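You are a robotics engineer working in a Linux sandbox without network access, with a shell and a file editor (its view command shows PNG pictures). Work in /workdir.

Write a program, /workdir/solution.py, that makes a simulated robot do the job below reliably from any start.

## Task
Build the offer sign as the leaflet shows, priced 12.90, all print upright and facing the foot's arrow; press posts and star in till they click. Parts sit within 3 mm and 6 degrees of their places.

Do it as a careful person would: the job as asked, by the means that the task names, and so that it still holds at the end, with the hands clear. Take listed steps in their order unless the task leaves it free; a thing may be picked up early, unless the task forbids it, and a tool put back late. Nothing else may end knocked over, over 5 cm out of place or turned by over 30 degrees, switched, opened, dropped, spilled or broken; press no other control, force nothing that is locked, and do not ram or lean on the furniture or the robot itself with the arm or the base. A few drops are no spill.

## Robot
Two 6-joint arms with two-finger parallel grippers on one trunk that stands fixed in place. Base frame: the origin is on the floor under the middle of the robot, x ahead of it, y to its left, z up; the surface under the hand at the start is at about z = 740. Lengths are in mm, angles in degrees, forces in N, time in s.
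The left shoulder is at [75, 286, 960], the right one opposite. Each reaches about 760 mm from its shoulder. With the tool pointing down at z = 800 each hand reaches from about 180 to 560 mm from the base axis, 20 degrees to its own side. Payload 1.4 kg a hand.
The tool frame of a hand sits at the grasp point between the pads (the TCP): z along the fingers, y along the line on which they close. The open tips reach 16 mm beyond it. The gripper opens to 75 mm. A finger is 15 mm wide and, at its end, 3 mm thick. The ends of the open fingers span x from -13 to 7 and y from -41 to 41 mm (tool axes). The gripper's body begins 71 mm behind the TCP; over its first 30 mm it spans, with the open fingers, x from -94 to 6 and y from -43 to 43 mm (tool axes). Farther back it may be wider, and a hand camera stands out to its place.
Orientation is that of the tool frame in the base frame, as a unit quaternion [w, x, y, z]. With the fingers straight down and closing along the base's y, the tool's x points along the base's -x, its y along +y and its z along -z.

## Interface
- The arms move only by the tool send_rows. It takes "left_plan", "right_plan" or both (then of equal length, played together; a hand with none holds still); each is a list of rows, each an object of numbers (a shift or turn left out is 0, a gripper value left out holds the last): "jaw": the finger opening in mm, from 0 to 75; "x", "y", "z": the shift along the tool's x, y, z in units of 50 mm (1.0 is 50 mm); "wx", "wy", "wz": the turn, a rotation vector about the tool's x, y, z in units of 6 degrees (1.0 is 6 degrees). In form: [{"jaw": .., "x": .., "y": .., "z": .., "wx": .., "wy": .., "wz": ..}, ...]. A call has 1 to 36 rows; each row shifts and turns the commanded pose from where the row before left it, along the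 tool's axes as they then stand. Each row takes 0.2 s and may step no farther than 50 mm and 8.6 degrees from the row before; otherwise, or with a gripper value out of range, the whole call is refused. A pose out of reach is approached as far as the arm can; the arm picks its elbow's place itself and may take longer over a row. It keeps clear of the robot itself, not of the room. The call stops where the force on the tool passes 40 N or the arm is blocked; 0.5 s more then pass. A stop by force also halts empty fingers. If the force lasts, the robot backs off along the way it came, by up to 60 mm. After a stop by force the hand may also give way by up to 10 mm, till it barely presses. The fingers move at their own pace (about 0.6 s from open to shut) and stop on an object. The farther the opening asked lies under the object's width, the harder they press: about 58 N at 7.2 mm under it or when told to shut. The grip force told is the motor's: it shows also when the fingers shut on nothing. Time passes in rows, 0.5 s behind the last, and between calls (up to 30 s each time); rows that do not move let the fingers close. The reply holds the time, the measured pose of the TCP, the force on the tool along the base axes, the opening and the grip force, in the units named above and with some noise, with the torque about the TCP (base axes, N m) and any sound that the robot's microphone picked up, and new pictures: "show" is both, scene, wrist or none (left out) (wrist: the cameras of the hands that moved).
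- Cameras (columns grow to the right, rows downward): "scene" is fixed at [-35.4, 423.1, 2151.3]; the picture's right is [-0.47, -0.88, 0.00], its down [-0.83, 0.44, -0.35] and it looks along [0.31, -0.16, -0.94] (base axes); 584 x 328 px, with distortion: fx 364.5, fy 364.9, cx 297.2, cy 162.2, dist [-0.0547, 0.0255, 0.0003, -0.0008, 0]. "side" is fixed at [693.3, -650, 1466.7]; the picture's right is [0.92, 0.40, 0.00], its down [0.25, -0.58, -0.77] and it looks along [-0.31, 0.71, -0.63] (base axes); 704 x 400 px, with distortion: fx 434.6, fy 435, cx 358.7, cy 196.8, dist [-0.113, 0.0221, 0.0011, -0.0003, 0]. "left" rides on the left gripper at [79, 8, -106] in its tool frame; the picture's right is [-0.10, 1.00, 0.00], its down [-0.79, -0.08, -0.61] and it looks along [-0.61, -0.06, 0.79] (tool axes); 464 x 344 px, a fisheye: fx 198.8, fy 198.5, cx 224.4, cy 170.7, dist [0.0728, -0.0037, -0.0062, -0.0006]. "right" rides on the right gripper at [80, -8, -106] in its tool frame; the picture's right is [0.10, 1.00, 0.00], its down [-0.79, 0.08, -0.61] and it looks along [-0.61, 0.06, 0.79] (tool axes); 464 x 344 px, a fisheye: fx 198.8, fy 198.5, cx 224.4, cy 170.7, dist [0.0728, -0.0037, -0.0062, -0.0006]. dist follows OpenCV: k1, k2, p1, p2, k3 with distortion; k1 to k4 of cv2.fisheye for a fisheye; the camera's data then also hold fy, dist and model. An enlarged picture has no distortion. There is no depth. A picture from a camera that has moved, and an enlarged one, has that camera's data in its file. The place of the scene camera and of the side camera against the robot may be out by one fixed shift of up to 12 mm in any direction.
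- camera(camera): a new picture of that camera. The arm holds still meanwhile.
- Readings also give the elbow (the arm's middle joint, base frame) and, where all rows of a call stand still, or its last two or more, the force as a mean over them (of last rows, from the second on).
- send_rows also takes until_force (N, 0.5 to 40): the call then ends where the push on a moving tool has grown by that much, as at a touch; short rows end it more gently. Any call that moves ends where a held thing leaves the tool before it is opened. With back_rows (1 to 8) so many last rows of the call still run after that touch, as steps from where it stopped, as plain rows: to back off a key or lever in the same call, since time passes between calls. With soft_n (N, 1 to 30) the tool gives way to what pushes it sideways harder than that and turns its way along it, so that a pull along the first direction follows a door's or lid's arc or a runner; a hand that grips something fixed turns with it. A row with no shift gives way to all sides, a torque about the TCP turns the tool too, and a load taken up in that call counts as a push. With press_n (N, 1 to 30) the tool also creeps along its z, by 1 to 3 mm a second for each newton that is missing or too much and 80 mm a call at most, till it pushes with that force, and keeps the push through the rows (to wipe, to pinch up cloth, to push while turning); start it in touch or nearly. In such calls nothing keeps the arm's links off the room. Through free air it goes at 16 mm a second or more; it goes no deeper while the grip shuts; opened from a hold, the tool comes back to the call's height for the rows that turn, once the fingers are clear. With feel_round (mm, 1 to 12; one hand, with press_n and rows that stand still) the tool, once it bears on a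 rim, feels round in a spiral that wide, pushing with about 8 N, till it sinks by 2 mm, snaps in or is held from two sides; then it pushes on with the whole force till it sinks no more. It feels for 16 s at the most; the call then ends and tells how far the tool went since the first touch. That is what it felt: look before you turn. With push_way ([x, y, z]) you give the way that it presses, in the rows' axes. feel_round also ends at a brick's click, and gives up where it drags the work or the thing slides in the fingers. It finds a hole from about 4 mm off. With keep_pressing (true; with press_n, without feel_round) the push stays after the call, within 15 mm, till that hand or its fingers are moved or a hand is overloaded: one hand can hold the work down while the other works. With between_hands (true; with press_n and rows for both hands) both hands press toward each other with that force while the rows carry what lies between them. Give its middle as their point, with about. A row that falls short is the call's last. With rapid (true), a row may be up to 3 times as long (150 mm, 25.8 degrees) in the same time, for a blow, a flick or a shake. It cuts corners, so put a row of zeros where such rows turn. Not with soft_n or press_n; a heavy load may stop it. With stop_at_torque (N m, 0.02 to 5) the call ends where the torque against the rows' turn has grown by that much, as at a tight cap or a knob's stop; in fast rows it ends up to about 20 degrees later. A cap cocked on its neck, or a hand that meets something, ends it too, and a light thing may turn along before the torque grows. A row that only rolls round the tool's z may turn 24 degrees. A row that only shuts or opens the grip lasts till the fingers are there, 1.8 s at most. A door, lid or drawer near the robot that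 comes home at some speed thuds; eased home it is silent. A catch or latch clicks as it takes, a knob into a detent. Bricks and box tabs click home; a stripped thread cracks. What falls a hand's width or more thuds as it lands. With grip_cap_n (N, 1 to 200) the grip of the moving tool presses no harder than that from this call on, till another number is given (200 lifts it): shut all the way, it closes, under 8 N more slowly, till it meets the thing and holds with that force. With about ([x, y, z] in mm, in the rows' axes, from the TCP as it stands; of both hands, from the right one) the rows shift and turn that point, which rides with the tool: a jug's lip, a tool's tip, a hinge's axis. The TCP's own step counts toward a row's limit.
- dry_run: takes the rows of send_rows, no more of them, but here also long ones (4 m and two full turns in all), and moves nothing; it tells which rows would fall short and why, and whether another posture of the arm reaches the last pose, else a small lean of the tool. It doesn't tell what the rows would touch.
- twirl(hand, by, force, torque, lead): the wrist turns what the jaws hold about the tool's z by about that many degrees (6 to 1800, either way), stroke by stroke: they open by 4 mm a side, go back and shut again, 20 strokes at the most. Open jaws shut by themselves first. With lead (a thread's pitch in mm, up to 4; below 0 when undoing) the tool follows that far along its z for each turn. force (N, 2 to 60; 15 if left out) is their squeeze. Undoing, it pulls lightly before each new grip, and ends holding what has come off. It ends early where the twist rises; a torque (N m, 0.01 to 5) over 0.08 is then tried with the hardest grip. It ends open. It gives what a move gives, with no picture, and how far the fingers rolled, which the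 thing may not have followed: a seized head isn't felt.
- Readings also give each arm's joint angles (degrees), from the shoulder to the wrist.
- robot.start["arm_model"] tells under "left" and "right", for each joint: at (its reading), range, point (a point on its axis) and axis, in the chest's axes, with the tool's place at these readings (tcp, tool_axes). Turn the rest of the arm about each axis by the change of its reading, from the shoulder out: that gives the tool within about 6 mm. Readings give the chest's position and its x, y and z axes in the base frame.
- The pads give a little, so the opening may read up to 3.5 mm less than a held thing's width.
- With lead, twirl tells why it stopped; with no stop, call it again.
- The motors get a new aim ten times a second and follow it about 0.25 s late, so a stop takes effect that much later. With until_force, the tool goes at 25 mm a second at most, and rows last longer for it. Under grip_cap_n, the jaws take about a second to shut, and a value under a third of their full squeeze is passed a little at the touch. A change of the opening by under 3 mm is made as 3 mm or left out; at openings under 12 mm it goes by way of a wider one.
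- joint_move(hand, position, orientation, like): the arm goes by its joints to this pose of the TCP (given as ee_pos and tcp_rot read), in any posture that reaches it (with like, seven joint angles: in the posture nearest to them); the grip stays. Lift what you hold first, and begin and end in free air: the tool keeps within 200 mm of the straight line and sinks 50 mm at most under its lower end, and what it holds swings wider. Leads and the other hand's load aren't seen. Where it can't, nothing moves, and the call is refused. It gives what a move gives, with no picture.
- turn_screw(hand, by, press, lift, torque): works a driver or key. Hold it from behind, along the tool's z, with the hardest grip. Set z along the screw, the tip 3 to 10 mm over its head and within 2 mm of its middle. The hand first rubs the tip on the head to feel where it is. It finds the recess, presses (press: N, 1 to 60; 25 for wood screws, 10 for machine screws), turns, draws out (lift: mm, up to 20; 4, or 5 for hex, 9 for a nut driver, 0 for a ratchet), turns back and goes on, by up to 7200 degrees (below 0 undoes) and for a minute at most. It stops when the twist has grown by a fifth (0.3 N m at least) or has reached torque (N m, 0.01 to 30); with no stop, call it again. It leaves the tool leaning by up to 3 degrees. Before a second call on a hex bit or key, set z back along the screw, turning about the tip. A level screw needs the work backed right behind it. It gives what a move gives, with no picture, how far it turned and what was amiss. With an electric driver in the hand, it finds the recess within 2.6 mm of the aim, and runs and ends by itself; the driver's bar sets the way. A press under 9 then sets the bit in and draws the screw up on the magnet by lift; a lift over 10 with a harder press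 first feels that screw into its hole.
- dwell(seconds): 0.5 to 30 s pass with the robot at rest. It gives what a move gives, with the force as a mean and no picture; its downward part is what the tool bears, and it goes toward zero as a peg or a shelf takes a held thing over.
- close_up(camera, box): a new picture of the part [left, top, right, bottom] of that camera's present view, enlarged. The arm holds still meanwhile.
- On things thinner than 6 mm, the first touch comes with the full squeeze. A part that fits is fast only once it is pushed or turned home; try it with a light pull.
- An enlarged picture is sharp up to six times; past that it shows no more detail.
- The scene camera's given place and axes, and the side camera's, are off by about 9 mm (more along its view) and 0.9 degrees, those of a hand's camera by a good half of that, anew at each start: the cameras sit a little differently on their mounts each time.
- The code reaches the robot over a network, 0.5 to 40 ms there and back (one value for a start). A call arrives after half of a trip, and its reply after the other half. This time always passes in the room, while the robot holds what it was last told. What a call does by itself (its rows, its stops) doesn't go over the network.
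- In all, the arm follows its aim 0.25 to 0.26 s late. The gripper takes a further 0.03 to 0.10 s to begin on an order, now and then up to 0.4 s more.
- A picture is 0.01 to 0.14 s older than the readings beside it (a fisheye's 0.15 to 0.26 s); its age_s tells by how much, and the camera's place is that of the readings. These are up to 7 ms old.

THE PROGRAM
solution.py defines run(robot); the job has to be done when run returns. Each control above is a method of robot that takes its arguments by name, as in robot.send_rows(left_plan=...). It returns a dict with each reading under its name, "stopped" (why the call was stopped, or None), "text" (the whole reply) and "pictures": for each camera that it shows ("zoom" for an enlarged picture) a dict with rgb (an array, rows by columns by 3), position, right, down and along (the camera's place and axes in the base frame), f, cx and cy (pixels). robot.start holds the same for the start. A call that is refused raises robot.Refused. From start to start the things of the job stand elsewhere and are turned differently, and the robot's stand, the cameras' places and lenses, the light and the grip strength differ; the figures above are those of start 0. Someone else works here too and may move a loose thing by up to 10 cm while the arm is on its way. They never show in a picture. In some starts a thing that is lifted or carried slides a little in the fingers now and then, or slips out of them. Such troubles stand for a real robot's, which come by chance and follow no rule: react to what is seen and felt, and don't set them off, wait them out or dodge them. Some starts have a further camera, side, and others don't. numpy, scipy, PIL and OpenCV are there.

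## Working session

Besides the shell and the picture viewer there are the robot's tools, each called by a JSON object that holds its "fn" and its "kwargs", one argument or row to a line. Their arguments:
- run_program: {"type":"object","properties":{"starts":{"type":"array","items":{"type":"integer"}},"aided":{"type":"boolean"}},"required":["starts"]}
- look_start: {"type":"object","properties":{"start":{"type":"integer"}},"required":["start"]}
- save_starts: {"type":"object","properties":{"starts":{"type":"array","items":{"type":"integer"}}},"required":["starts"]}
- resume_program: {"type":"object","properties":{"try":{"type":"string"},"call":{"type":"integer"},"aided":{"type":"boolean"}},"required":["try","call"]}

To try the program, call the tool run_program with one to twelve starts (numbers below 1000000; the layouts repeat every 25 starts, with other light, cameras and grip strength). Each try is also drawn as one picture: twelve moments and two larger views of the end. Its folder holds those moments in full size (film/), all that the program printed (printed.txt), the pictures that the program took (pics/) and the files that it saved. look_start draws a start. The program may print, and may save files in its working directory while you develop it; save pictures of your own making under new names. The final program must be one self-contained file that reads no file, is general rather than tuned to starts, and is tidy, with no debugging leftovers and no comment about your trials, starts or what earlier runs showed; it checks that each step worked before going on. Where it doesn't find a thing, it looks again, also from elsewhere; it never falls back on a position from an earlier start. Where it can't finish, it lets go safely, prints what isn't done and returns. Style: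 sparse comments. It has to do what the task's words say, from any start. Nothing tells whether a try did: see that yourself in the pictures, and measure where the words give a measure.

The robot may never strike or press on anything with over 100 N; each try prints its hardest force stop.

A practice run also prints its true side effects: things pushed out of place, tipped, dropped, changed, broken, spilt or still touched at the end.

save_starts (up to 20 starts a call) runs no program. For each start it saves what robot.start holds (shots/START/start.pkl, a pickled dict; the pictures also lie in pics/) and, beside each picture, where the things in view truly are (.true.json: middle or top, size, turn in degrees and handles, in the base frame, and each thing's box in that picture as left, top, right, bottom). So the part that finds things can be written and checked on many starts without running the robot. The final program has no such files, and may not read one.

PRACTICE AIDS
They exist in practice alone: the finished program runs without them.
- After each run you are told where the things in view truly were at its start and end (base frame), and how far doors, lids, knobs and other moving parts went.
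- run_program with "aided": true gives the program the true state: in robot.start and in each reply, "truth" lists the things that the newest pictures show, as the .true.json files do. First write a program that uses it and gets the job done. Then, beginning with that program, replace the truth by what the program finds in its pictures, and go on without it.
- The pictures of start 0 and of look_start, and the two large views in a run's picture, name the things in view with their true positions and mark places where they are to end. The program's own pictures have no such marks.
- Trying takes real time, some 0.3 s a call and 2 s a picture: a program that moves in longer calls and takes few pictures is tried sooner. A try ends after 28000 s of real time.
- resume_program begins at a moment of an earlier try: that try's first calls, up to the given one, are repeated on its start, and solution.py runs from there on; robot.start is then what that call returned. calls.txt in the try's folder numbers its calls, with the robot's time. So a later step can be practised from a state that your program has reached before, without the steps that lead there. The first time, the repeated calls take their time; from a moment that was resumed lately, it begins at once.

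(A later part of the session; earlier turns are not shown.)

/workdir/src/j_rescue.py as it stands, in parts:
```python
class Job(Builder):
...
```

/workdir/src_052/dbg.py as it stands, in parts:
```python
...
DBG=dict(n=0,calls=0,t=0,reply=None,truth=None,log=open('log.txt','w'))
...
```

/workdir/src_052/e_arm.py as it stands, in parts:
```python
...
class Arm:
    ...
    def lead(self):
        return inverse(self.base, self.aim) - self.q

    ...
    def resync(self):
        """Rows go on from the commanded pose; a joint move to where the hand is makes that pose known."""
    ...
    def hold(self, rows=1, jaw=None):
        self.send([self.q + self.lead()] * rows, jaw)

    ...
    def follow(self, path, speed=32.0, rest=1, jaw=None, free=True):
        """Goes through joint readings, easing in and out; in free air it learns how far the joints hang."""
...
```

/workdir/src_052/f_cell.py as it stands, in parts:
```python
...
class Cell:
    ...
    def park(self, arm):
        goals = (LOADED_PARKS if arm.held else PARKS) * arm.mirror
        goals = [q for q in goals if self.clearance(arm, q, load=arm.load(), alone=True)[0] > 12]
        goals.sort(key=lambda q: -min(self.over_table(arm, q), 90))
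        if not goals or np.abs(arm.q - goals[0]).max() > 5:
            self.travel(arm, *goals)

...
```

```bash
cd /workdir; for s in 41 66 91 38; do echo "--- $s"; grep -E "== slide|block at|== header|TROUBLE|! .*(force|block)|no route" runs/054_start$s/log.txt | cut -c1-220; grep -A8 "== slide" runs/054_start$s/log.txt | grep -E "drag|shut" | cut -c1-170; done
```

```text
--- 41
[251 563s]    ! send_rows stopped in row 12 (left hand): the force on the tool passed its limit at 40 N (the readings are from after the stop); the commanded pose is now the measured one []
[251 563s] TROUBLE the left arm was stopped: stopped in row 12 (left hand): the force on the tool passed its limit at 40 N (the readings are from after the stop); the commanded pose is now the measured one 
[518 987s] == slide slat block by star [-30.    0.4   0. ] left 18.8
[541 1032s] slat block at [553.2 343.8 -90.4] [419.0, -2.0, 757.0]
[541 1032s] == header slat left m22 x0 z32 yaw180 p20 r6 s0 [1. 0.]
[627 1162s] == slide slat block by star [35.8 -0.5 -0.5] left 18.8
[653 1204s] slat block at [587.6 345.5 -90.3] [419.0, -2.0, 757.0]
[531 1018s] shut 4.2 [-0.5  0.6  2.2 -0.4 -0.1  0. ]
[535 1024s] drag [552.7 343.7 -90.6] [559.7 344.3 -90.8] tilt 1.1 z 740.2 [-0.6  0.7 -0.6]
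[639 1185s] shut 4.2 [ 0.5  0.5 -0.3  0.1 -0.   0.1]
[643 1190s] drag [605.9 343.6 -91. ] [589.7 343.9 -90.8] tilt 2.7 z 744.5 [-2.2  0.1 -0.1]
[647 1195s] drag [585.8 345.2 -90.5] [589.7 343.9 -90.8] tilt 0.6 z 739.2 [ 1.9 -0.1  0.3]
--- 66
[502 901s] == slide slat block by star [-40.    0.5   0. ] left 18.8
[526 946s] slat block at [563.2 345.7 -90.7] [371.0, 84.0, 757.0]
[526 946s] == header slat left m18 x0 z32 yaw-0 p20 r9 s0 [1. 0.]
[606 1075s] == slide slat block by star [44.7 -0.8 -0.3] left 18.8
[631 1115s] slat block at [610.3 346.  -90.5] [371.0, 84.0, 757.0]
[636 1121s] TROUBLE the star is not where it was 
[637 1122s]    ! send_rows stopped in row 3 (left hand): the force on the tool passed its limit at 40 N (the readings are from after the stop); the commanded pose is now the measured one []
[637 1122s] TROUBLE the left arm was stopped: stopped in row 3 (left hand): the force on the tool passed its limit at 40 N (the readings are from after the stop); the commanded pose is now the measured one 
[640 1126s]    ! send_rows stopped in row 2 (left hand): the force on the tool passed its limit at 40 N (the readings are from after the stop); the commanded pose is now the measured one []
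[640 1126s] TROUBLE the left arm was stopped: stopped in row 2 (left hand): the force on the tool passed its limit at 40 N (the readings are from after the stop); the commanded pose is now the measured one 
[656 1152s] == slide slat block by star [-29.3  -0.4   1.2] left 18.8
[676 1185s] slat block at [603.1 347.2 -90.6] [371.0, 84.0, 757.0]
[516 932s] shut 4.3 [ 0.9  1.3  1.  -0.2  0.1 -0. ]
[520 938s] drag [561.5 345.6 -90.6] [569.4 346.3 -90.7] tilt 1.6 z 738.8 [-0.2 -0.7 -0.5]
[617 1096s] shut 4.3 [ 1.   0.7  1.7 -0.1  0.4 -0.2]
[621 1101s] drag [625.1 345.9 -90.8] [609.4 345.8 -90.7] tilt 3.1 z 743.1 [ 3.2  0.2 -0.3]
[625 1106s] drag [608.1 345.9 -90.7] [609.4 345.8 -90.7] tilt 0.3 z 739.2 [-4.6  0.6 -0.3]
[666 1172s] shut 4.3 [-0.4  0.1 -0.  -0.1  0.   0. ]
[670 1177s] drag [603.8 347.3 -90.6] [609.4 345.8 -90.7] tilt 1.0 z 738.8 [2.4 0.3 0.5]
--- 91
[585 1028s] == slide slat block by star [-50.    0.6   0. ] left 18.8
[612 1076s] slat block at [546.9 346.  -90.5] [375.0, 65.0, 757.0]
[612 1076s] == header slat left m22 x0 z32 yaw-0 p20 r6 s0 [1. 0.]
[705 1218s] == slide slat block by star [56.6 -0.6 -0.5] left 18.8
[734 1264s] slat block at [621.6 349.8 -90.9] [375.0, 65.0, 757.0]
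[737 1268s] TROUBLE the slat block is not where it was 
[602 1062s] shut 4.2 [ 0.1 -0.9  2.4  0.3  0.1 -0. ]
[606 1068s] drag [547.1 346.3 -90.5] [553.8 346.9 -90.7] tilt 1.2 z 739.1 [-1.1 -0.1  0.5]
[716 1240s] shut 4.2 [ 0.5  0.4  2.2  0.1 -0.   0. ]
[720 1246s] drag [614.5 346.  -91.4] [603.8 346.3 -90.7] tilt 1.7 z 742.7 [-1.7  0.3  0.1]
[724 1250s] drag [594.9 346.1 -90.6] [603.8 346.3 -90.7] tilt 1.8 z 738.0 [-5.2  0.4 -0.6]
[728 1255s] drag [608.9 346.2 -91.3] [603.8 346.3 -90.7] tilt 1.0 z 740.7 [ 7.4 -0.3  2.2]
--- 38
[604 1069s] == header slat left m24 x0 z32 yaw180 p30 r3 s0 [1. 0.]
```

```bash
cd /workdir && awk -F'[][ ]' '$2>=236 && $2<=262' runs/054_start41/log.txt | cut -c1-200; echo; awk -F'[][ ]' '$2>=606 && $2<=690' runs/054_start66/log.txt | cut -c1-200; echo; awk -F'[][ ]' '$2>=728 && $2<=765' runs/054_start91/log.txt | cut -c1-200
```

```text
[240 546s]   fit#57 near d5.6 leaf 91/91 slatb 83/71 names 55/55 heads 59/59 star 30/30 pricc 60/43
[242 548s]   fit#58 close d0.5 names 6/6 heads 12/12 star 19/19
[242 548s]   fit#59 close d2.4 names 44/44 heads 53/53 star 52/52
[246 553s] grasp miss [ 0.6 -0.1 -1.5 -0.1 -0.2  0.1]
[247 555s] shut 4.0 [ 0.3 -1.8 -1.5  0.4 -0.2  0.1]
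[249 560s]    glide miss left [-13.3  -0.4 -27. ] want [ -0.9  77.9  14.   81.2 -12.6 -87.5] q [ -1.   74.8  26.5  75.  -12.7 -87.9] lead [-0.2  1.3 -1.5  6.1 -0.4 -0.1] bias [ 0.  -0.7  0.5 -0.2  0.2
[249 560s] lifted 4.0
[250 560s]   fit#60 held d1.1 slatb 18/16 names 65/65 heads 0/0 star 5/5
[250 560s]     guesses [ 9.1  4.  -2.9 -0.5 -4.4]
[250 560s] in hand [ 1.   0.1 -1.1  0.  -0.4 -0.1]
[251 563s]    ! send_rows stopped in row 12 (left hand): the force on the tool passed its limit at 40 N (the readings are from after the stop); the commanded pose is now the measured one []
[251 563s] TROUBLE the left arm was stopped: stopped in row 12 (left hand): the force on the tool passed its limit at 40 N (the readings are from after the stop); the commanded pose is now the measure

[606 1075s]   fit#145 seated d5.3 foot 69/69 tileb 64/62 tile 44/44 top  67/67 leaf 8/8 slatb 79/79 names 77/77 heads 14/14 star 19/19 tile 24/24 tile 24/24 tile 48/48 tile 35/35 post 44/44 post 59/59
[606 1075s] seated [ 0.7  0.8  0.9 -0.3 -0.2  0.1] [ 0.7  0.8  0.9 -0.3 -0.2  0.1]
[606 1075s] == slide slat block by star [44.7 -0.8 -0.3] left 18.8
[611 1089s]   fit#147 near d1.6 foot 68/65 slatb 83/83 star 83/83
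[613 1091s]   fit#148 close d1.5 slatb 90/90 star 62/62
[616 1095s] grasp miss [ 0.3 -0.4  1.5  0.2  0.1 -0. ]
[617 1096s] shut 4.3 [ 1.   0.7  1.7 -0.1  0.4 -0.2]
[621 1101s] drag [625.1 345.9 -90.8] [609.4 345.8 -90.7] tilt 3.1 z 743.1 [ 3.2  0.2 -0.3]
[625 1106s] drag [608.1 345.9 -90.7] [609.4 345.8 -90.7] tilt 0.3 z 739.2 [-4.6  0.6 -0.3]
[630 1115s]    glide miss left [26.1 -0.1 -0.6] want [ 0.1 59.6 34.5 86.6 -2.  93.3] q [ 0.1 59.2 35.2 79.9 -1.9 93.3] lead [-0.1  1.  -1.3  6.7 -0.   0. ] bias [ 0.   0.1 -0.4  0.9  0.1  0. ]
[631 1115s]   fit#149 left d0.9 slatb 91/91 star 9/9
[631 1115s] slat block at [610.3 346.  -90.5] [371.0, 84.0, 757.0]
[631 1115s] == star left m25 x0 z52 yaw-0 p10 r0 s0 [-1. -1.]
[634 1118s]   fit#150 near d3.0 leaf 75/75 foot 57/57 slatb 82/78 star 48/48 post 68/68
[635 1121s]    glide miss left [ 42.6   4.8 -53.2] want [ 3.7 77.  13.6 95.8  8.  96.9] q [ 3.9 75.6 27.7 73.3  8.  96.7] lead [ 0.2  2.  -3.3 14.2  0.1  0.5] bias [-0.   0.7 -1.4  1.9  0.   0. ]
[636 1121s]   fit#151 close d0.1 star 0/0
[636 1121s]   fit#152 close d0.1 star 0/0
[636 1121s] TROUBLE the star is not where it was 
[637 1122s]    ! send_rows stopped in row 3 (left hand): the force on the tool passed its limit at 40 N (the readings are from after the stop); the commanded pose is now the measured one []
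[637 1122s] TROUBLE the left arm was stopped: stopped in row 3 (left hand): the force on the tool passed its limit at 40 N (the readings are from after the stop); the commanded pose is now the measure
[640 1126s]    ! send_rows stopped in row 2 (left hand): the force on the tool passed its limit at 40 N (the readings are from after the stop); the commanded pose is now the measured one []
[640 1126s] TROUBLE the left arm was stopped: stopped in row 2 (left hand): the force on the tool passed its limit at 40 N (the readings are from after the stop); the commanded pose is now the measure
[647 1138s]    glide miss left [-0.3 -0.6 15.1] want [ 4.  60.1 46.  73.   7.8 96.7] q [ 3.9 59.7 43.2 76.   7.8 96.6] lead [ 0.3  0.2  0.8 -0.6  0.1  0.4] bias [-0.   0.7 -1.4  1.9  0.   0. ]
[648 1140s]    glide miss left [27.   2.5  1.5] want [ 4.4 61.3 34.5 83.6  7.7 97.1] q [ 4.5 62.4 32.1 79.   7.9 97.1] lead [ 0.2  0.4  0.5  6.6 -0.1  0.3] bias [-0.   0.7 -1.4  1.9  0.   0. ]
[656 1152s]   fit#153 stock d2.0 leaf 86/83 foot 78/78 slatb 28/12 star 8/8 tileb 92/92 tile 51/48 tile 63/63 postb 91/90 post 50/50 post 49/49 top  52/51 pricc 42/42
[656 1152s]   fit#156 search d3.0 leaf 87/83 foot 78/78 tileb 92/92 tile 51/48 tile 63/63 postb 91/90 post 50/50 post 49/49 top  52/51 pricc 42/42 slatb 72/72 star 8/8
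[656 1152s] stock [('slat block', False, array([29.2, -1.4, -1.7]))]
[656 1152s] == slide slat block by star [-29.3  -0.4   1.2] left 18.8
[660 1162s]   fit#159 near d3.8 leaf 76/76 foot 64/47 slatb 87/87 star 67/67
[661 1167s]    glide miss left [-2.1 -1.6 -7. ] want [ 0.5 48.4 69.5 49.2 -1.  95.1] q [ 0.6 50.2 67.4 51.3 -0.3 95.2] lead [ 0.3 -1.6  1.2 -1.1  0.2  0.3] bias [ 0.1 -0.3  0.4  0.1  0.2  0.1]
[662 1167s]   fit#160 close d3.4 slatb 77/77 star 68/68
[665 1170s] grasp miss [-0.7 -0.8 -0.4  0.2  0.1  0. ]
[666 1172s] shut 4.3 [-0.4  0.1 -0.  -0.1  0.   0. ]
[670 1177s] drag [603.8 347.3 -90.6] [609.4 345.8 -90.7] tilt 1.0 z 738.8 [2.4 0.3 0.5]
[676 1185s]   fit#161 left d0.5 leaf 71/71 slatb 89/89 star 64/64
[676 1185s] slat block at [603.1 347.2 -90.6] [371.0, 84.0, 757.0]
[676 1185s] == star left m27 x0 z52 yaw-0 p20 r0 s0 [ 1. -1.]
[679 1188s]   fit#162 near d2.8 leaf 74/74 foot 59/58 post 72/72 slatb 83/79 star 61/61
[681 1190s]   fit#163 close d1.5 slatb 78/78 star 61/61
[682 1192s] grasp miss [-0.9  0.2 -0.9  0.3 -0.   0.1]
[683 1193s] shut 4.3 [-0.5  0.1  0.7  0.3 -0.1  0.1]
[685 1198s] lifted 4.3
[686 1198s]   fit#164 held d1.8 foot 64/64 slatb 91/91 star 65/65
[686 1198s]     guesses [33.2 17.3 13.1]
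[686 1198s] in hand [ 1.8 -0.1  1.3 -0.1 -1.  -0.2]

[728 1255s] drag [608.9 346.2 -91.3] [603.8 346.3 -90.7] tilt 1.0 z 740.7 [ 7.4 -0.3  2.2]
[733 1264s]    glide miss left [74.4  1.1 -7.5] want [ 0.3 63.4 25.3 91.8 -1.2 94.8] q [ 0.3 64.5 26.1 73.4 -1.2 94.9] lead [-0.  -0.2 -1.7 14.2  0.1  0. ] bias [-0.  -0.4 -0.8  1.3  0.2  0.1]
[734 1264s]   fit#168 left d3.2 slatb 52/52 star 7/7
[734 1264s] slat block at [621.6 349.8 -90.9] [375.0, 65.0, 757.0]
[734 1264s] == star left m22 x0 z52 yaw-0 p20 r6 s0 [-1. -1.]
[737 1268s]   fit#169 near d3.0 leaf 90/90 foot 66/61 slatb 14/7 star 16/16 post 68/68
[737 1268s]   fit#170 near d2.1 leaf 92/92 foot 65/61 slatb 14/7 star 15/15 post 70/70
[737 1268s] TROUBLE the slat block is not where it was 
[747 1282s]   fit#171 stock d5.3 leaf 85/82 foot 77/77 slatb 34/16 star 21/21 tileb 84/84 tile 56/49 tile 66/66 postb 90/90 post 63/63 post 38/38 top  72/72 pricc 14/14
[747 1282s]   fit#174 search d2.6 leaf 85/82 foot 77/77 tileb 84/84 tile 56/49 tile 66/66 postb 90/90 post 63/63 post 38/38 top  72/72 pricc 15/15 slatb 67/67 star 29/29
[747 1282s] stock [('slat block', False, array([-15.2,  -4.8,  -0.3]))]
[747 1282s] == star left m20 x0 z52 yaw-0 p20 r6 s0 [-1. -1.]
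[751 1293s]   fit#177 near d2.2 leaf 67/33 foot 67/62 post 68/68 slatb 90/90 star 76/76
[752 1295s]    glide miss left [10.6  2.2  2.1] want [  7.2  65.9  35.   81.5  18.1 102.1] q [  7.2  65.6  34.9  79.2  17.9 102.1] lead [-0.   1.4 -1.1  3.8 -0.1  0.2] bias [ 0.1  0.4 -0.2  1.7  0.  -
[753 1295s]   fit#178 close d2.2 slatb 87/83 star 75/75
[757 1301s]    glide miss left [-8.2 -0.7 -0.4] want [  7.1  65.5  41.1  75.2  18.  101.9] q [  7.3  65.8  40.7  77.3  18.3 101.9] lead [ 0.  -0.4 -0.1 -0.1  0.3  0.1] bias [ 0.1  0.4 -0.2  1.7  0.  -
[760 1304s] grasp miss [ 0.  -0.5 -1.   0.1  0.2 -0.1]
[761 1306s] shut 4.2 [ 0.2 -3.5 -1.6  0.6  0.1 -0.7]
[763 1309s]    glide miss left [10.8  1.4  4.7] want [  7.2  65.2  35.2  82.3  17.8 101.5] q [  7.3  64.2  36.   79.7  18.1 101.9] lead [-0.   1.3 -1.8  4.9  0.2 -0.3] bias [ 0.1  0.4 -0.2  1.7  0.  -
[763 1309s] lifted 4.2
[764 1309s]   fit#179 held d1.5 slatb 91/90 star 65/64
[764 1309s]     guesses [34.  11.2]
[764 1309s] in hand [ 2.  -0.1 -0.1 -0.1 -1.4 -0.1]
```

```bash
cd /workdir && cat > ex/e10.py <<'E'
def run(robot):
    j=Job(robot); a=j.left
    print(robot.start['arm_model']['left']['range'])
    j.park(j.right); j.park(a)
    a.resync(); a.follow([np.array([0,10,80,70,0,90.])],rest=3)
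    def show(tag):
        r=DBG['reply']; print(tag,'q',a.q,'lead',a.lead(),'J',np.array(r['left_joint angles']),'F',np.array(r['left_ft_force']),[l[:160] for l in r['text'].splitlines() if 'short' in l or 'limit' in l])
    for q in ([0,45,60,70,0,93],[0,45,50,84,0,93],[0,55,40,84,0,93],[0,60,34,86,0,93],[0,62,30,86,0,93],[0,63,25,87,0,93],[0,63,25,75,0,93],[0,63,25,65,0,93],[0,63,34,70,0,93],[0,63,34,86,0,0],[0,50,34,86,0,0],[0,40,34,86,0,0]):
        try:
            a.follow([np.array(q,float)],14,rest=3,free=False); show(q); a.hold(10); show('   later')
        except Trouble as e: print(q,e); show('  ')
E
python3 mk.py src/dbg.py ex/e10.py
```

```text
(no output)
```

{"fn": "run_program", "kwargs": {
  "starts": [91],
  "aided": true
}}

```text
start 91: the program ran to its end; ended at 89 s after 32 calls; force stops 0; side effects: none; picture: runs/055_start91/film.png
truly, at the start (base frame, mm): sign foot middle [551.0, 130.0, 757.0], turned 0.0 degrees; name slat middle [606.0, 352.0, 769.0], turned -90.0 degrees; header slat middle [661.0, 351.0, 769.0], turned -90.0 degrees; price cassette middle [472.0, 335.0, 778.0], turned -75.0 degrees; figure nine tile middle [390.0, -143.0, 780.0], turned -90.0 degrees; figure one tile middle [390.0, -283.0, 780.0], turned -90.0 degrees; figure zero tile middle [454.0, -143.0, 780.0], turned -90.0 degrees; figure two tile middle [454.0, -213.0, 780.0], turned -90.0 degrees; top rail middle [358.0, 99.0, 749.0], turned 108.0 degrees; sign post middle [582.0, -397.0, 846.0], turned -127.0 degrees; sign post middle [630.0, -333.0, 846.0], turned -127.0 degrees; sale star middle [551.0, 352.0, 788.0], turned -90.0 degrees; figure seven tile middle [454.0, -283.0, 780.0], turned -90.0 degrees; figure five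 tile middle [390.0, -213.0, 780.0], turned -90.0 degrees; end cap middle [399.0, -682.0, 751.0], turned -178.0 degrees; end cap middle [459.0, -682.0, 751.0], turned -178.0 degrees
truly, at the end (base frame, mm): sign foot middle [551.0, 130.0, 757.0], turned 0.0 degrees; name slat middle [606.0, 352.0, 769.0], turned -90.0 degrees; header slat middle [661.0, 351.0, 769.0], turned -90.0 degrees; price cassette middle [472.0, 335.0, 778.0], turned -75.0 degrees; figure nine tile middle [390.0, -143.0, 780.0], turned -90.0 degrees; figure one tile middle [390.0, -283.0, 780.0], turned -90.0 degrees; figure zero tile middle [454.0, -143.0, 780.0], turned -90.0 degrees; figure two tile middle [454.0, -213.0, 780.0], turned -90.0 degrees; top rail middle [358.0, 99.0, 749.0], turned 108.0 degrees; sign post middle [582.0, -397.0, 846.0], turned -127.0 degrees; sign post middle [630.0, -333.0, 846.0], turned -127.0 degrees; sale star middle [551.0, 352.0, 788.0], turned -90.0 degrees; slat block middle [606.0, 352.0, 750.0], turned -90.0 degrees; leaflet middle [859.0, 289.0, 873.0], turned -83.0 degrees
J [  0.   60.    0.   33.2  79.2  89.6 -93. ] F [-9.4 -0.2 -3.5] []
[0, 62, 30, 86, 0, 93] q [-0.1 62.2 29.7 78.7 -0.4 92.9] lead [-0.1  0.3 -0.2  8.  -0.1  0.1] J [  0.1  62.1   0.   30.1  78.4  90.4 -92.9] F [ 2.2  0.5 -0.9] []
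   later q [-0.1 62.1 29.9 78.6 -0.4 92.9] lead [-0.1  0.4 -0.4  8.1 -0.1  0.1] J [  0.2  62.1   0.   30.1  78.4  90.4 -92.9] F [ 2.2  0.1 -1.2] []
[0, 63, 25, 87, 0, 93] q [ 0.1 63.  25.3 75.   0.2 93.2] lead [ 0.2  0.5 -0.7 12.4  0.3  0.1] J [ -0.1  62.9   0.   25.6  74.8  89.7 -93.2] F [-13.7  -0.6  -7.5] []
   later q [ 0.1 62.9 25.5 74.9  0.2 93.2] lead [ 0.2  0.5 -0.9 12.5  0.3  0.1] J [ -0.1  62.9   0.   25.6  74.8  89.7 -93.2] F [-14.   -1.1  -6.8] []
[0, 63, 25, 75, 0, 93] q [-0.  63.8 25.8 75.1 -0.3 92.9] lead [ 0.  -0.2 -1.3  0.6 -0.2 -0.2] J [  0.1  63.8   0.   25.8  75.   90.3 -92.8] F [ 6.8 -0.7  0.4] []
   later q [-0.  63.7 26.  75.1 -0.3 92.9] lead [ 0.  -0.2 -1.5  0.6 -0.2 -0.2] J [  0.1  63.7   0.   25.9  75.   90.3 -92.8] F [6.8 0.5 0.6] []
[0, 63, 25, 65, 0, 93] q [ 0.1 62.6 25.1 65.3  0.3 93.1] lead [ 0.1 -0.6 -0.6 -0.6  0.1  0.2] J [ -0.1  62.7   0.   24.8  65.4  89.7 -93.1] F [-0.8 -0.4 -1.6] []
   later q [ 0.1 62.7 24.8 65.4  0.3 93.1] lead [ 0.1 -0.7 -0.3 -0.8  0.1  0.2] J [ -0.1  62.7   0.   24.8  65.4  89.7 -93.1] F [-1.8  0.4 -0.4] []
[0, 63, 34, 70, 0, 93] q [-0.1 63.5 34.9 70.4 -0.3 92.9] lead [-0.1 -0.4 -0.5  0.2 -0.2 -0. ] J [  0.1  63.5   0.   35.1  70.4  90.2 -93. ] F [ 6. -1.  1.] []
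   later q [-0.1 63.5 34.9 70.4 -0.3 92.9] lead [-0.1 -0.4 -0.5  0.2 -0.2 -0. ] J [  0.1  63.5   0.   35.1  70.4  90.2 -93. ] F [5.7 0.2 0.1] []
[0, 63, 34, 86, 0, 0] q [ 0.2 62.4 34.4 80.   0.3  0. ] lead [ 0.1 -0.4 -0.9  6.7  0.2 -0.4] J [-0.2 62.3  0.  34.5 79.9 89.5 -0.1] F [ 5.1  0.6 -1.6] []
   later q [ 0.2 62.3 34.5 80.   0.3  0. ] lead [ 0.1 -0.3 -1.   6.7  0.2 -0.4] J [-0.2 62.3  0.  34.6 79.9 89.5 -0.1] F [ 4.1  0.5 -0.8] []
[0, 50, 34, 86, 0, 0] q [-0.1 50.  34.  81.  -0.2 -0.4] lead [-0.3 -1.  -0.5  5.7 -0.3  0.1] J [ 0.1 49.9  0.  34.2 80.8 90.2  0.4] F [ 1.7  0.6 -2.4] []
   later q [-0.1 50.1 33.8 81.1 -0.2 -0.4] lead [-0.3 -1.  -0.3  5.6 -0.3  0.1] J [ 0.1 49.9  0.  34.2 80.8 90.2  0.4] F [ 1.5 -0.1 -1.7] []
[0, 40, 34, 86, 0, 0] q [ 0.1 40.3 33.5 81.9  0.1  0.2] lead [-0.1 -1.3  0.6  4.7  0.2  0.1] J [-0.1 40.2  0.  33.8 81.8 89.9 -0.2] F [ 2.5 -0.2 -2.1] []
   later q [ 0.1 40.3 33.4 82.   0.1  0.2] lead [-0.1 -1.3  0.7  4.7  0.2  0.1] J [-0.1 40.2  0.  33.8 81.8 89.9 -0.2] F [ 1.6 -0.2 -1.9] []
```

```bash
cd /workdir && ls && wc -l src/*.py
```

```text
an1.py
an2.py
an3.py
an4.py
an5.py
ck.py
dev.py
e1.py
ed.py
ex
fin.py
lay.py
lg.sh
meas.py
meas2.py
meas3.py
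mk.py
mock.py
mont.py
p1.py
p10.py
p11.py
p12.py
p13.py
p14.py
p2.py
p3.py
p4.py
p5.py
p6.py
p7.py
p8.py
p9.py
pics
plot.py
runs
shots
solution.py
src
src_037
src_040
src_042
src_049
src_050
src_052
start0
t.py
t10.py
t11.py
t12.py
t13.py
t14.py
t15.py
t16.py
t17.py
t18.py
t19.py
t2.py
t20.py
t21.py
t22.py
t23.py
t24.py
t3.py
t4.py
t5.py
t6.py
t7.py
t8.py
t9.py
v
   117 src/a_geom.py
   172 src/b_shapes.py
   283 src/c_fit.py
   259 src/d_find.py
    82 src/dbg.py
   264 src/e_arm.py
    38 src/exp0.py
   271 src/f_cell.py
   574 src/g_plan.py
   160 src/h_job.py
   427 src/i_build.py
   300 src/j_rescue.py
     9 src/k_run.py
    42 src/kin0.py
  2998 total
```

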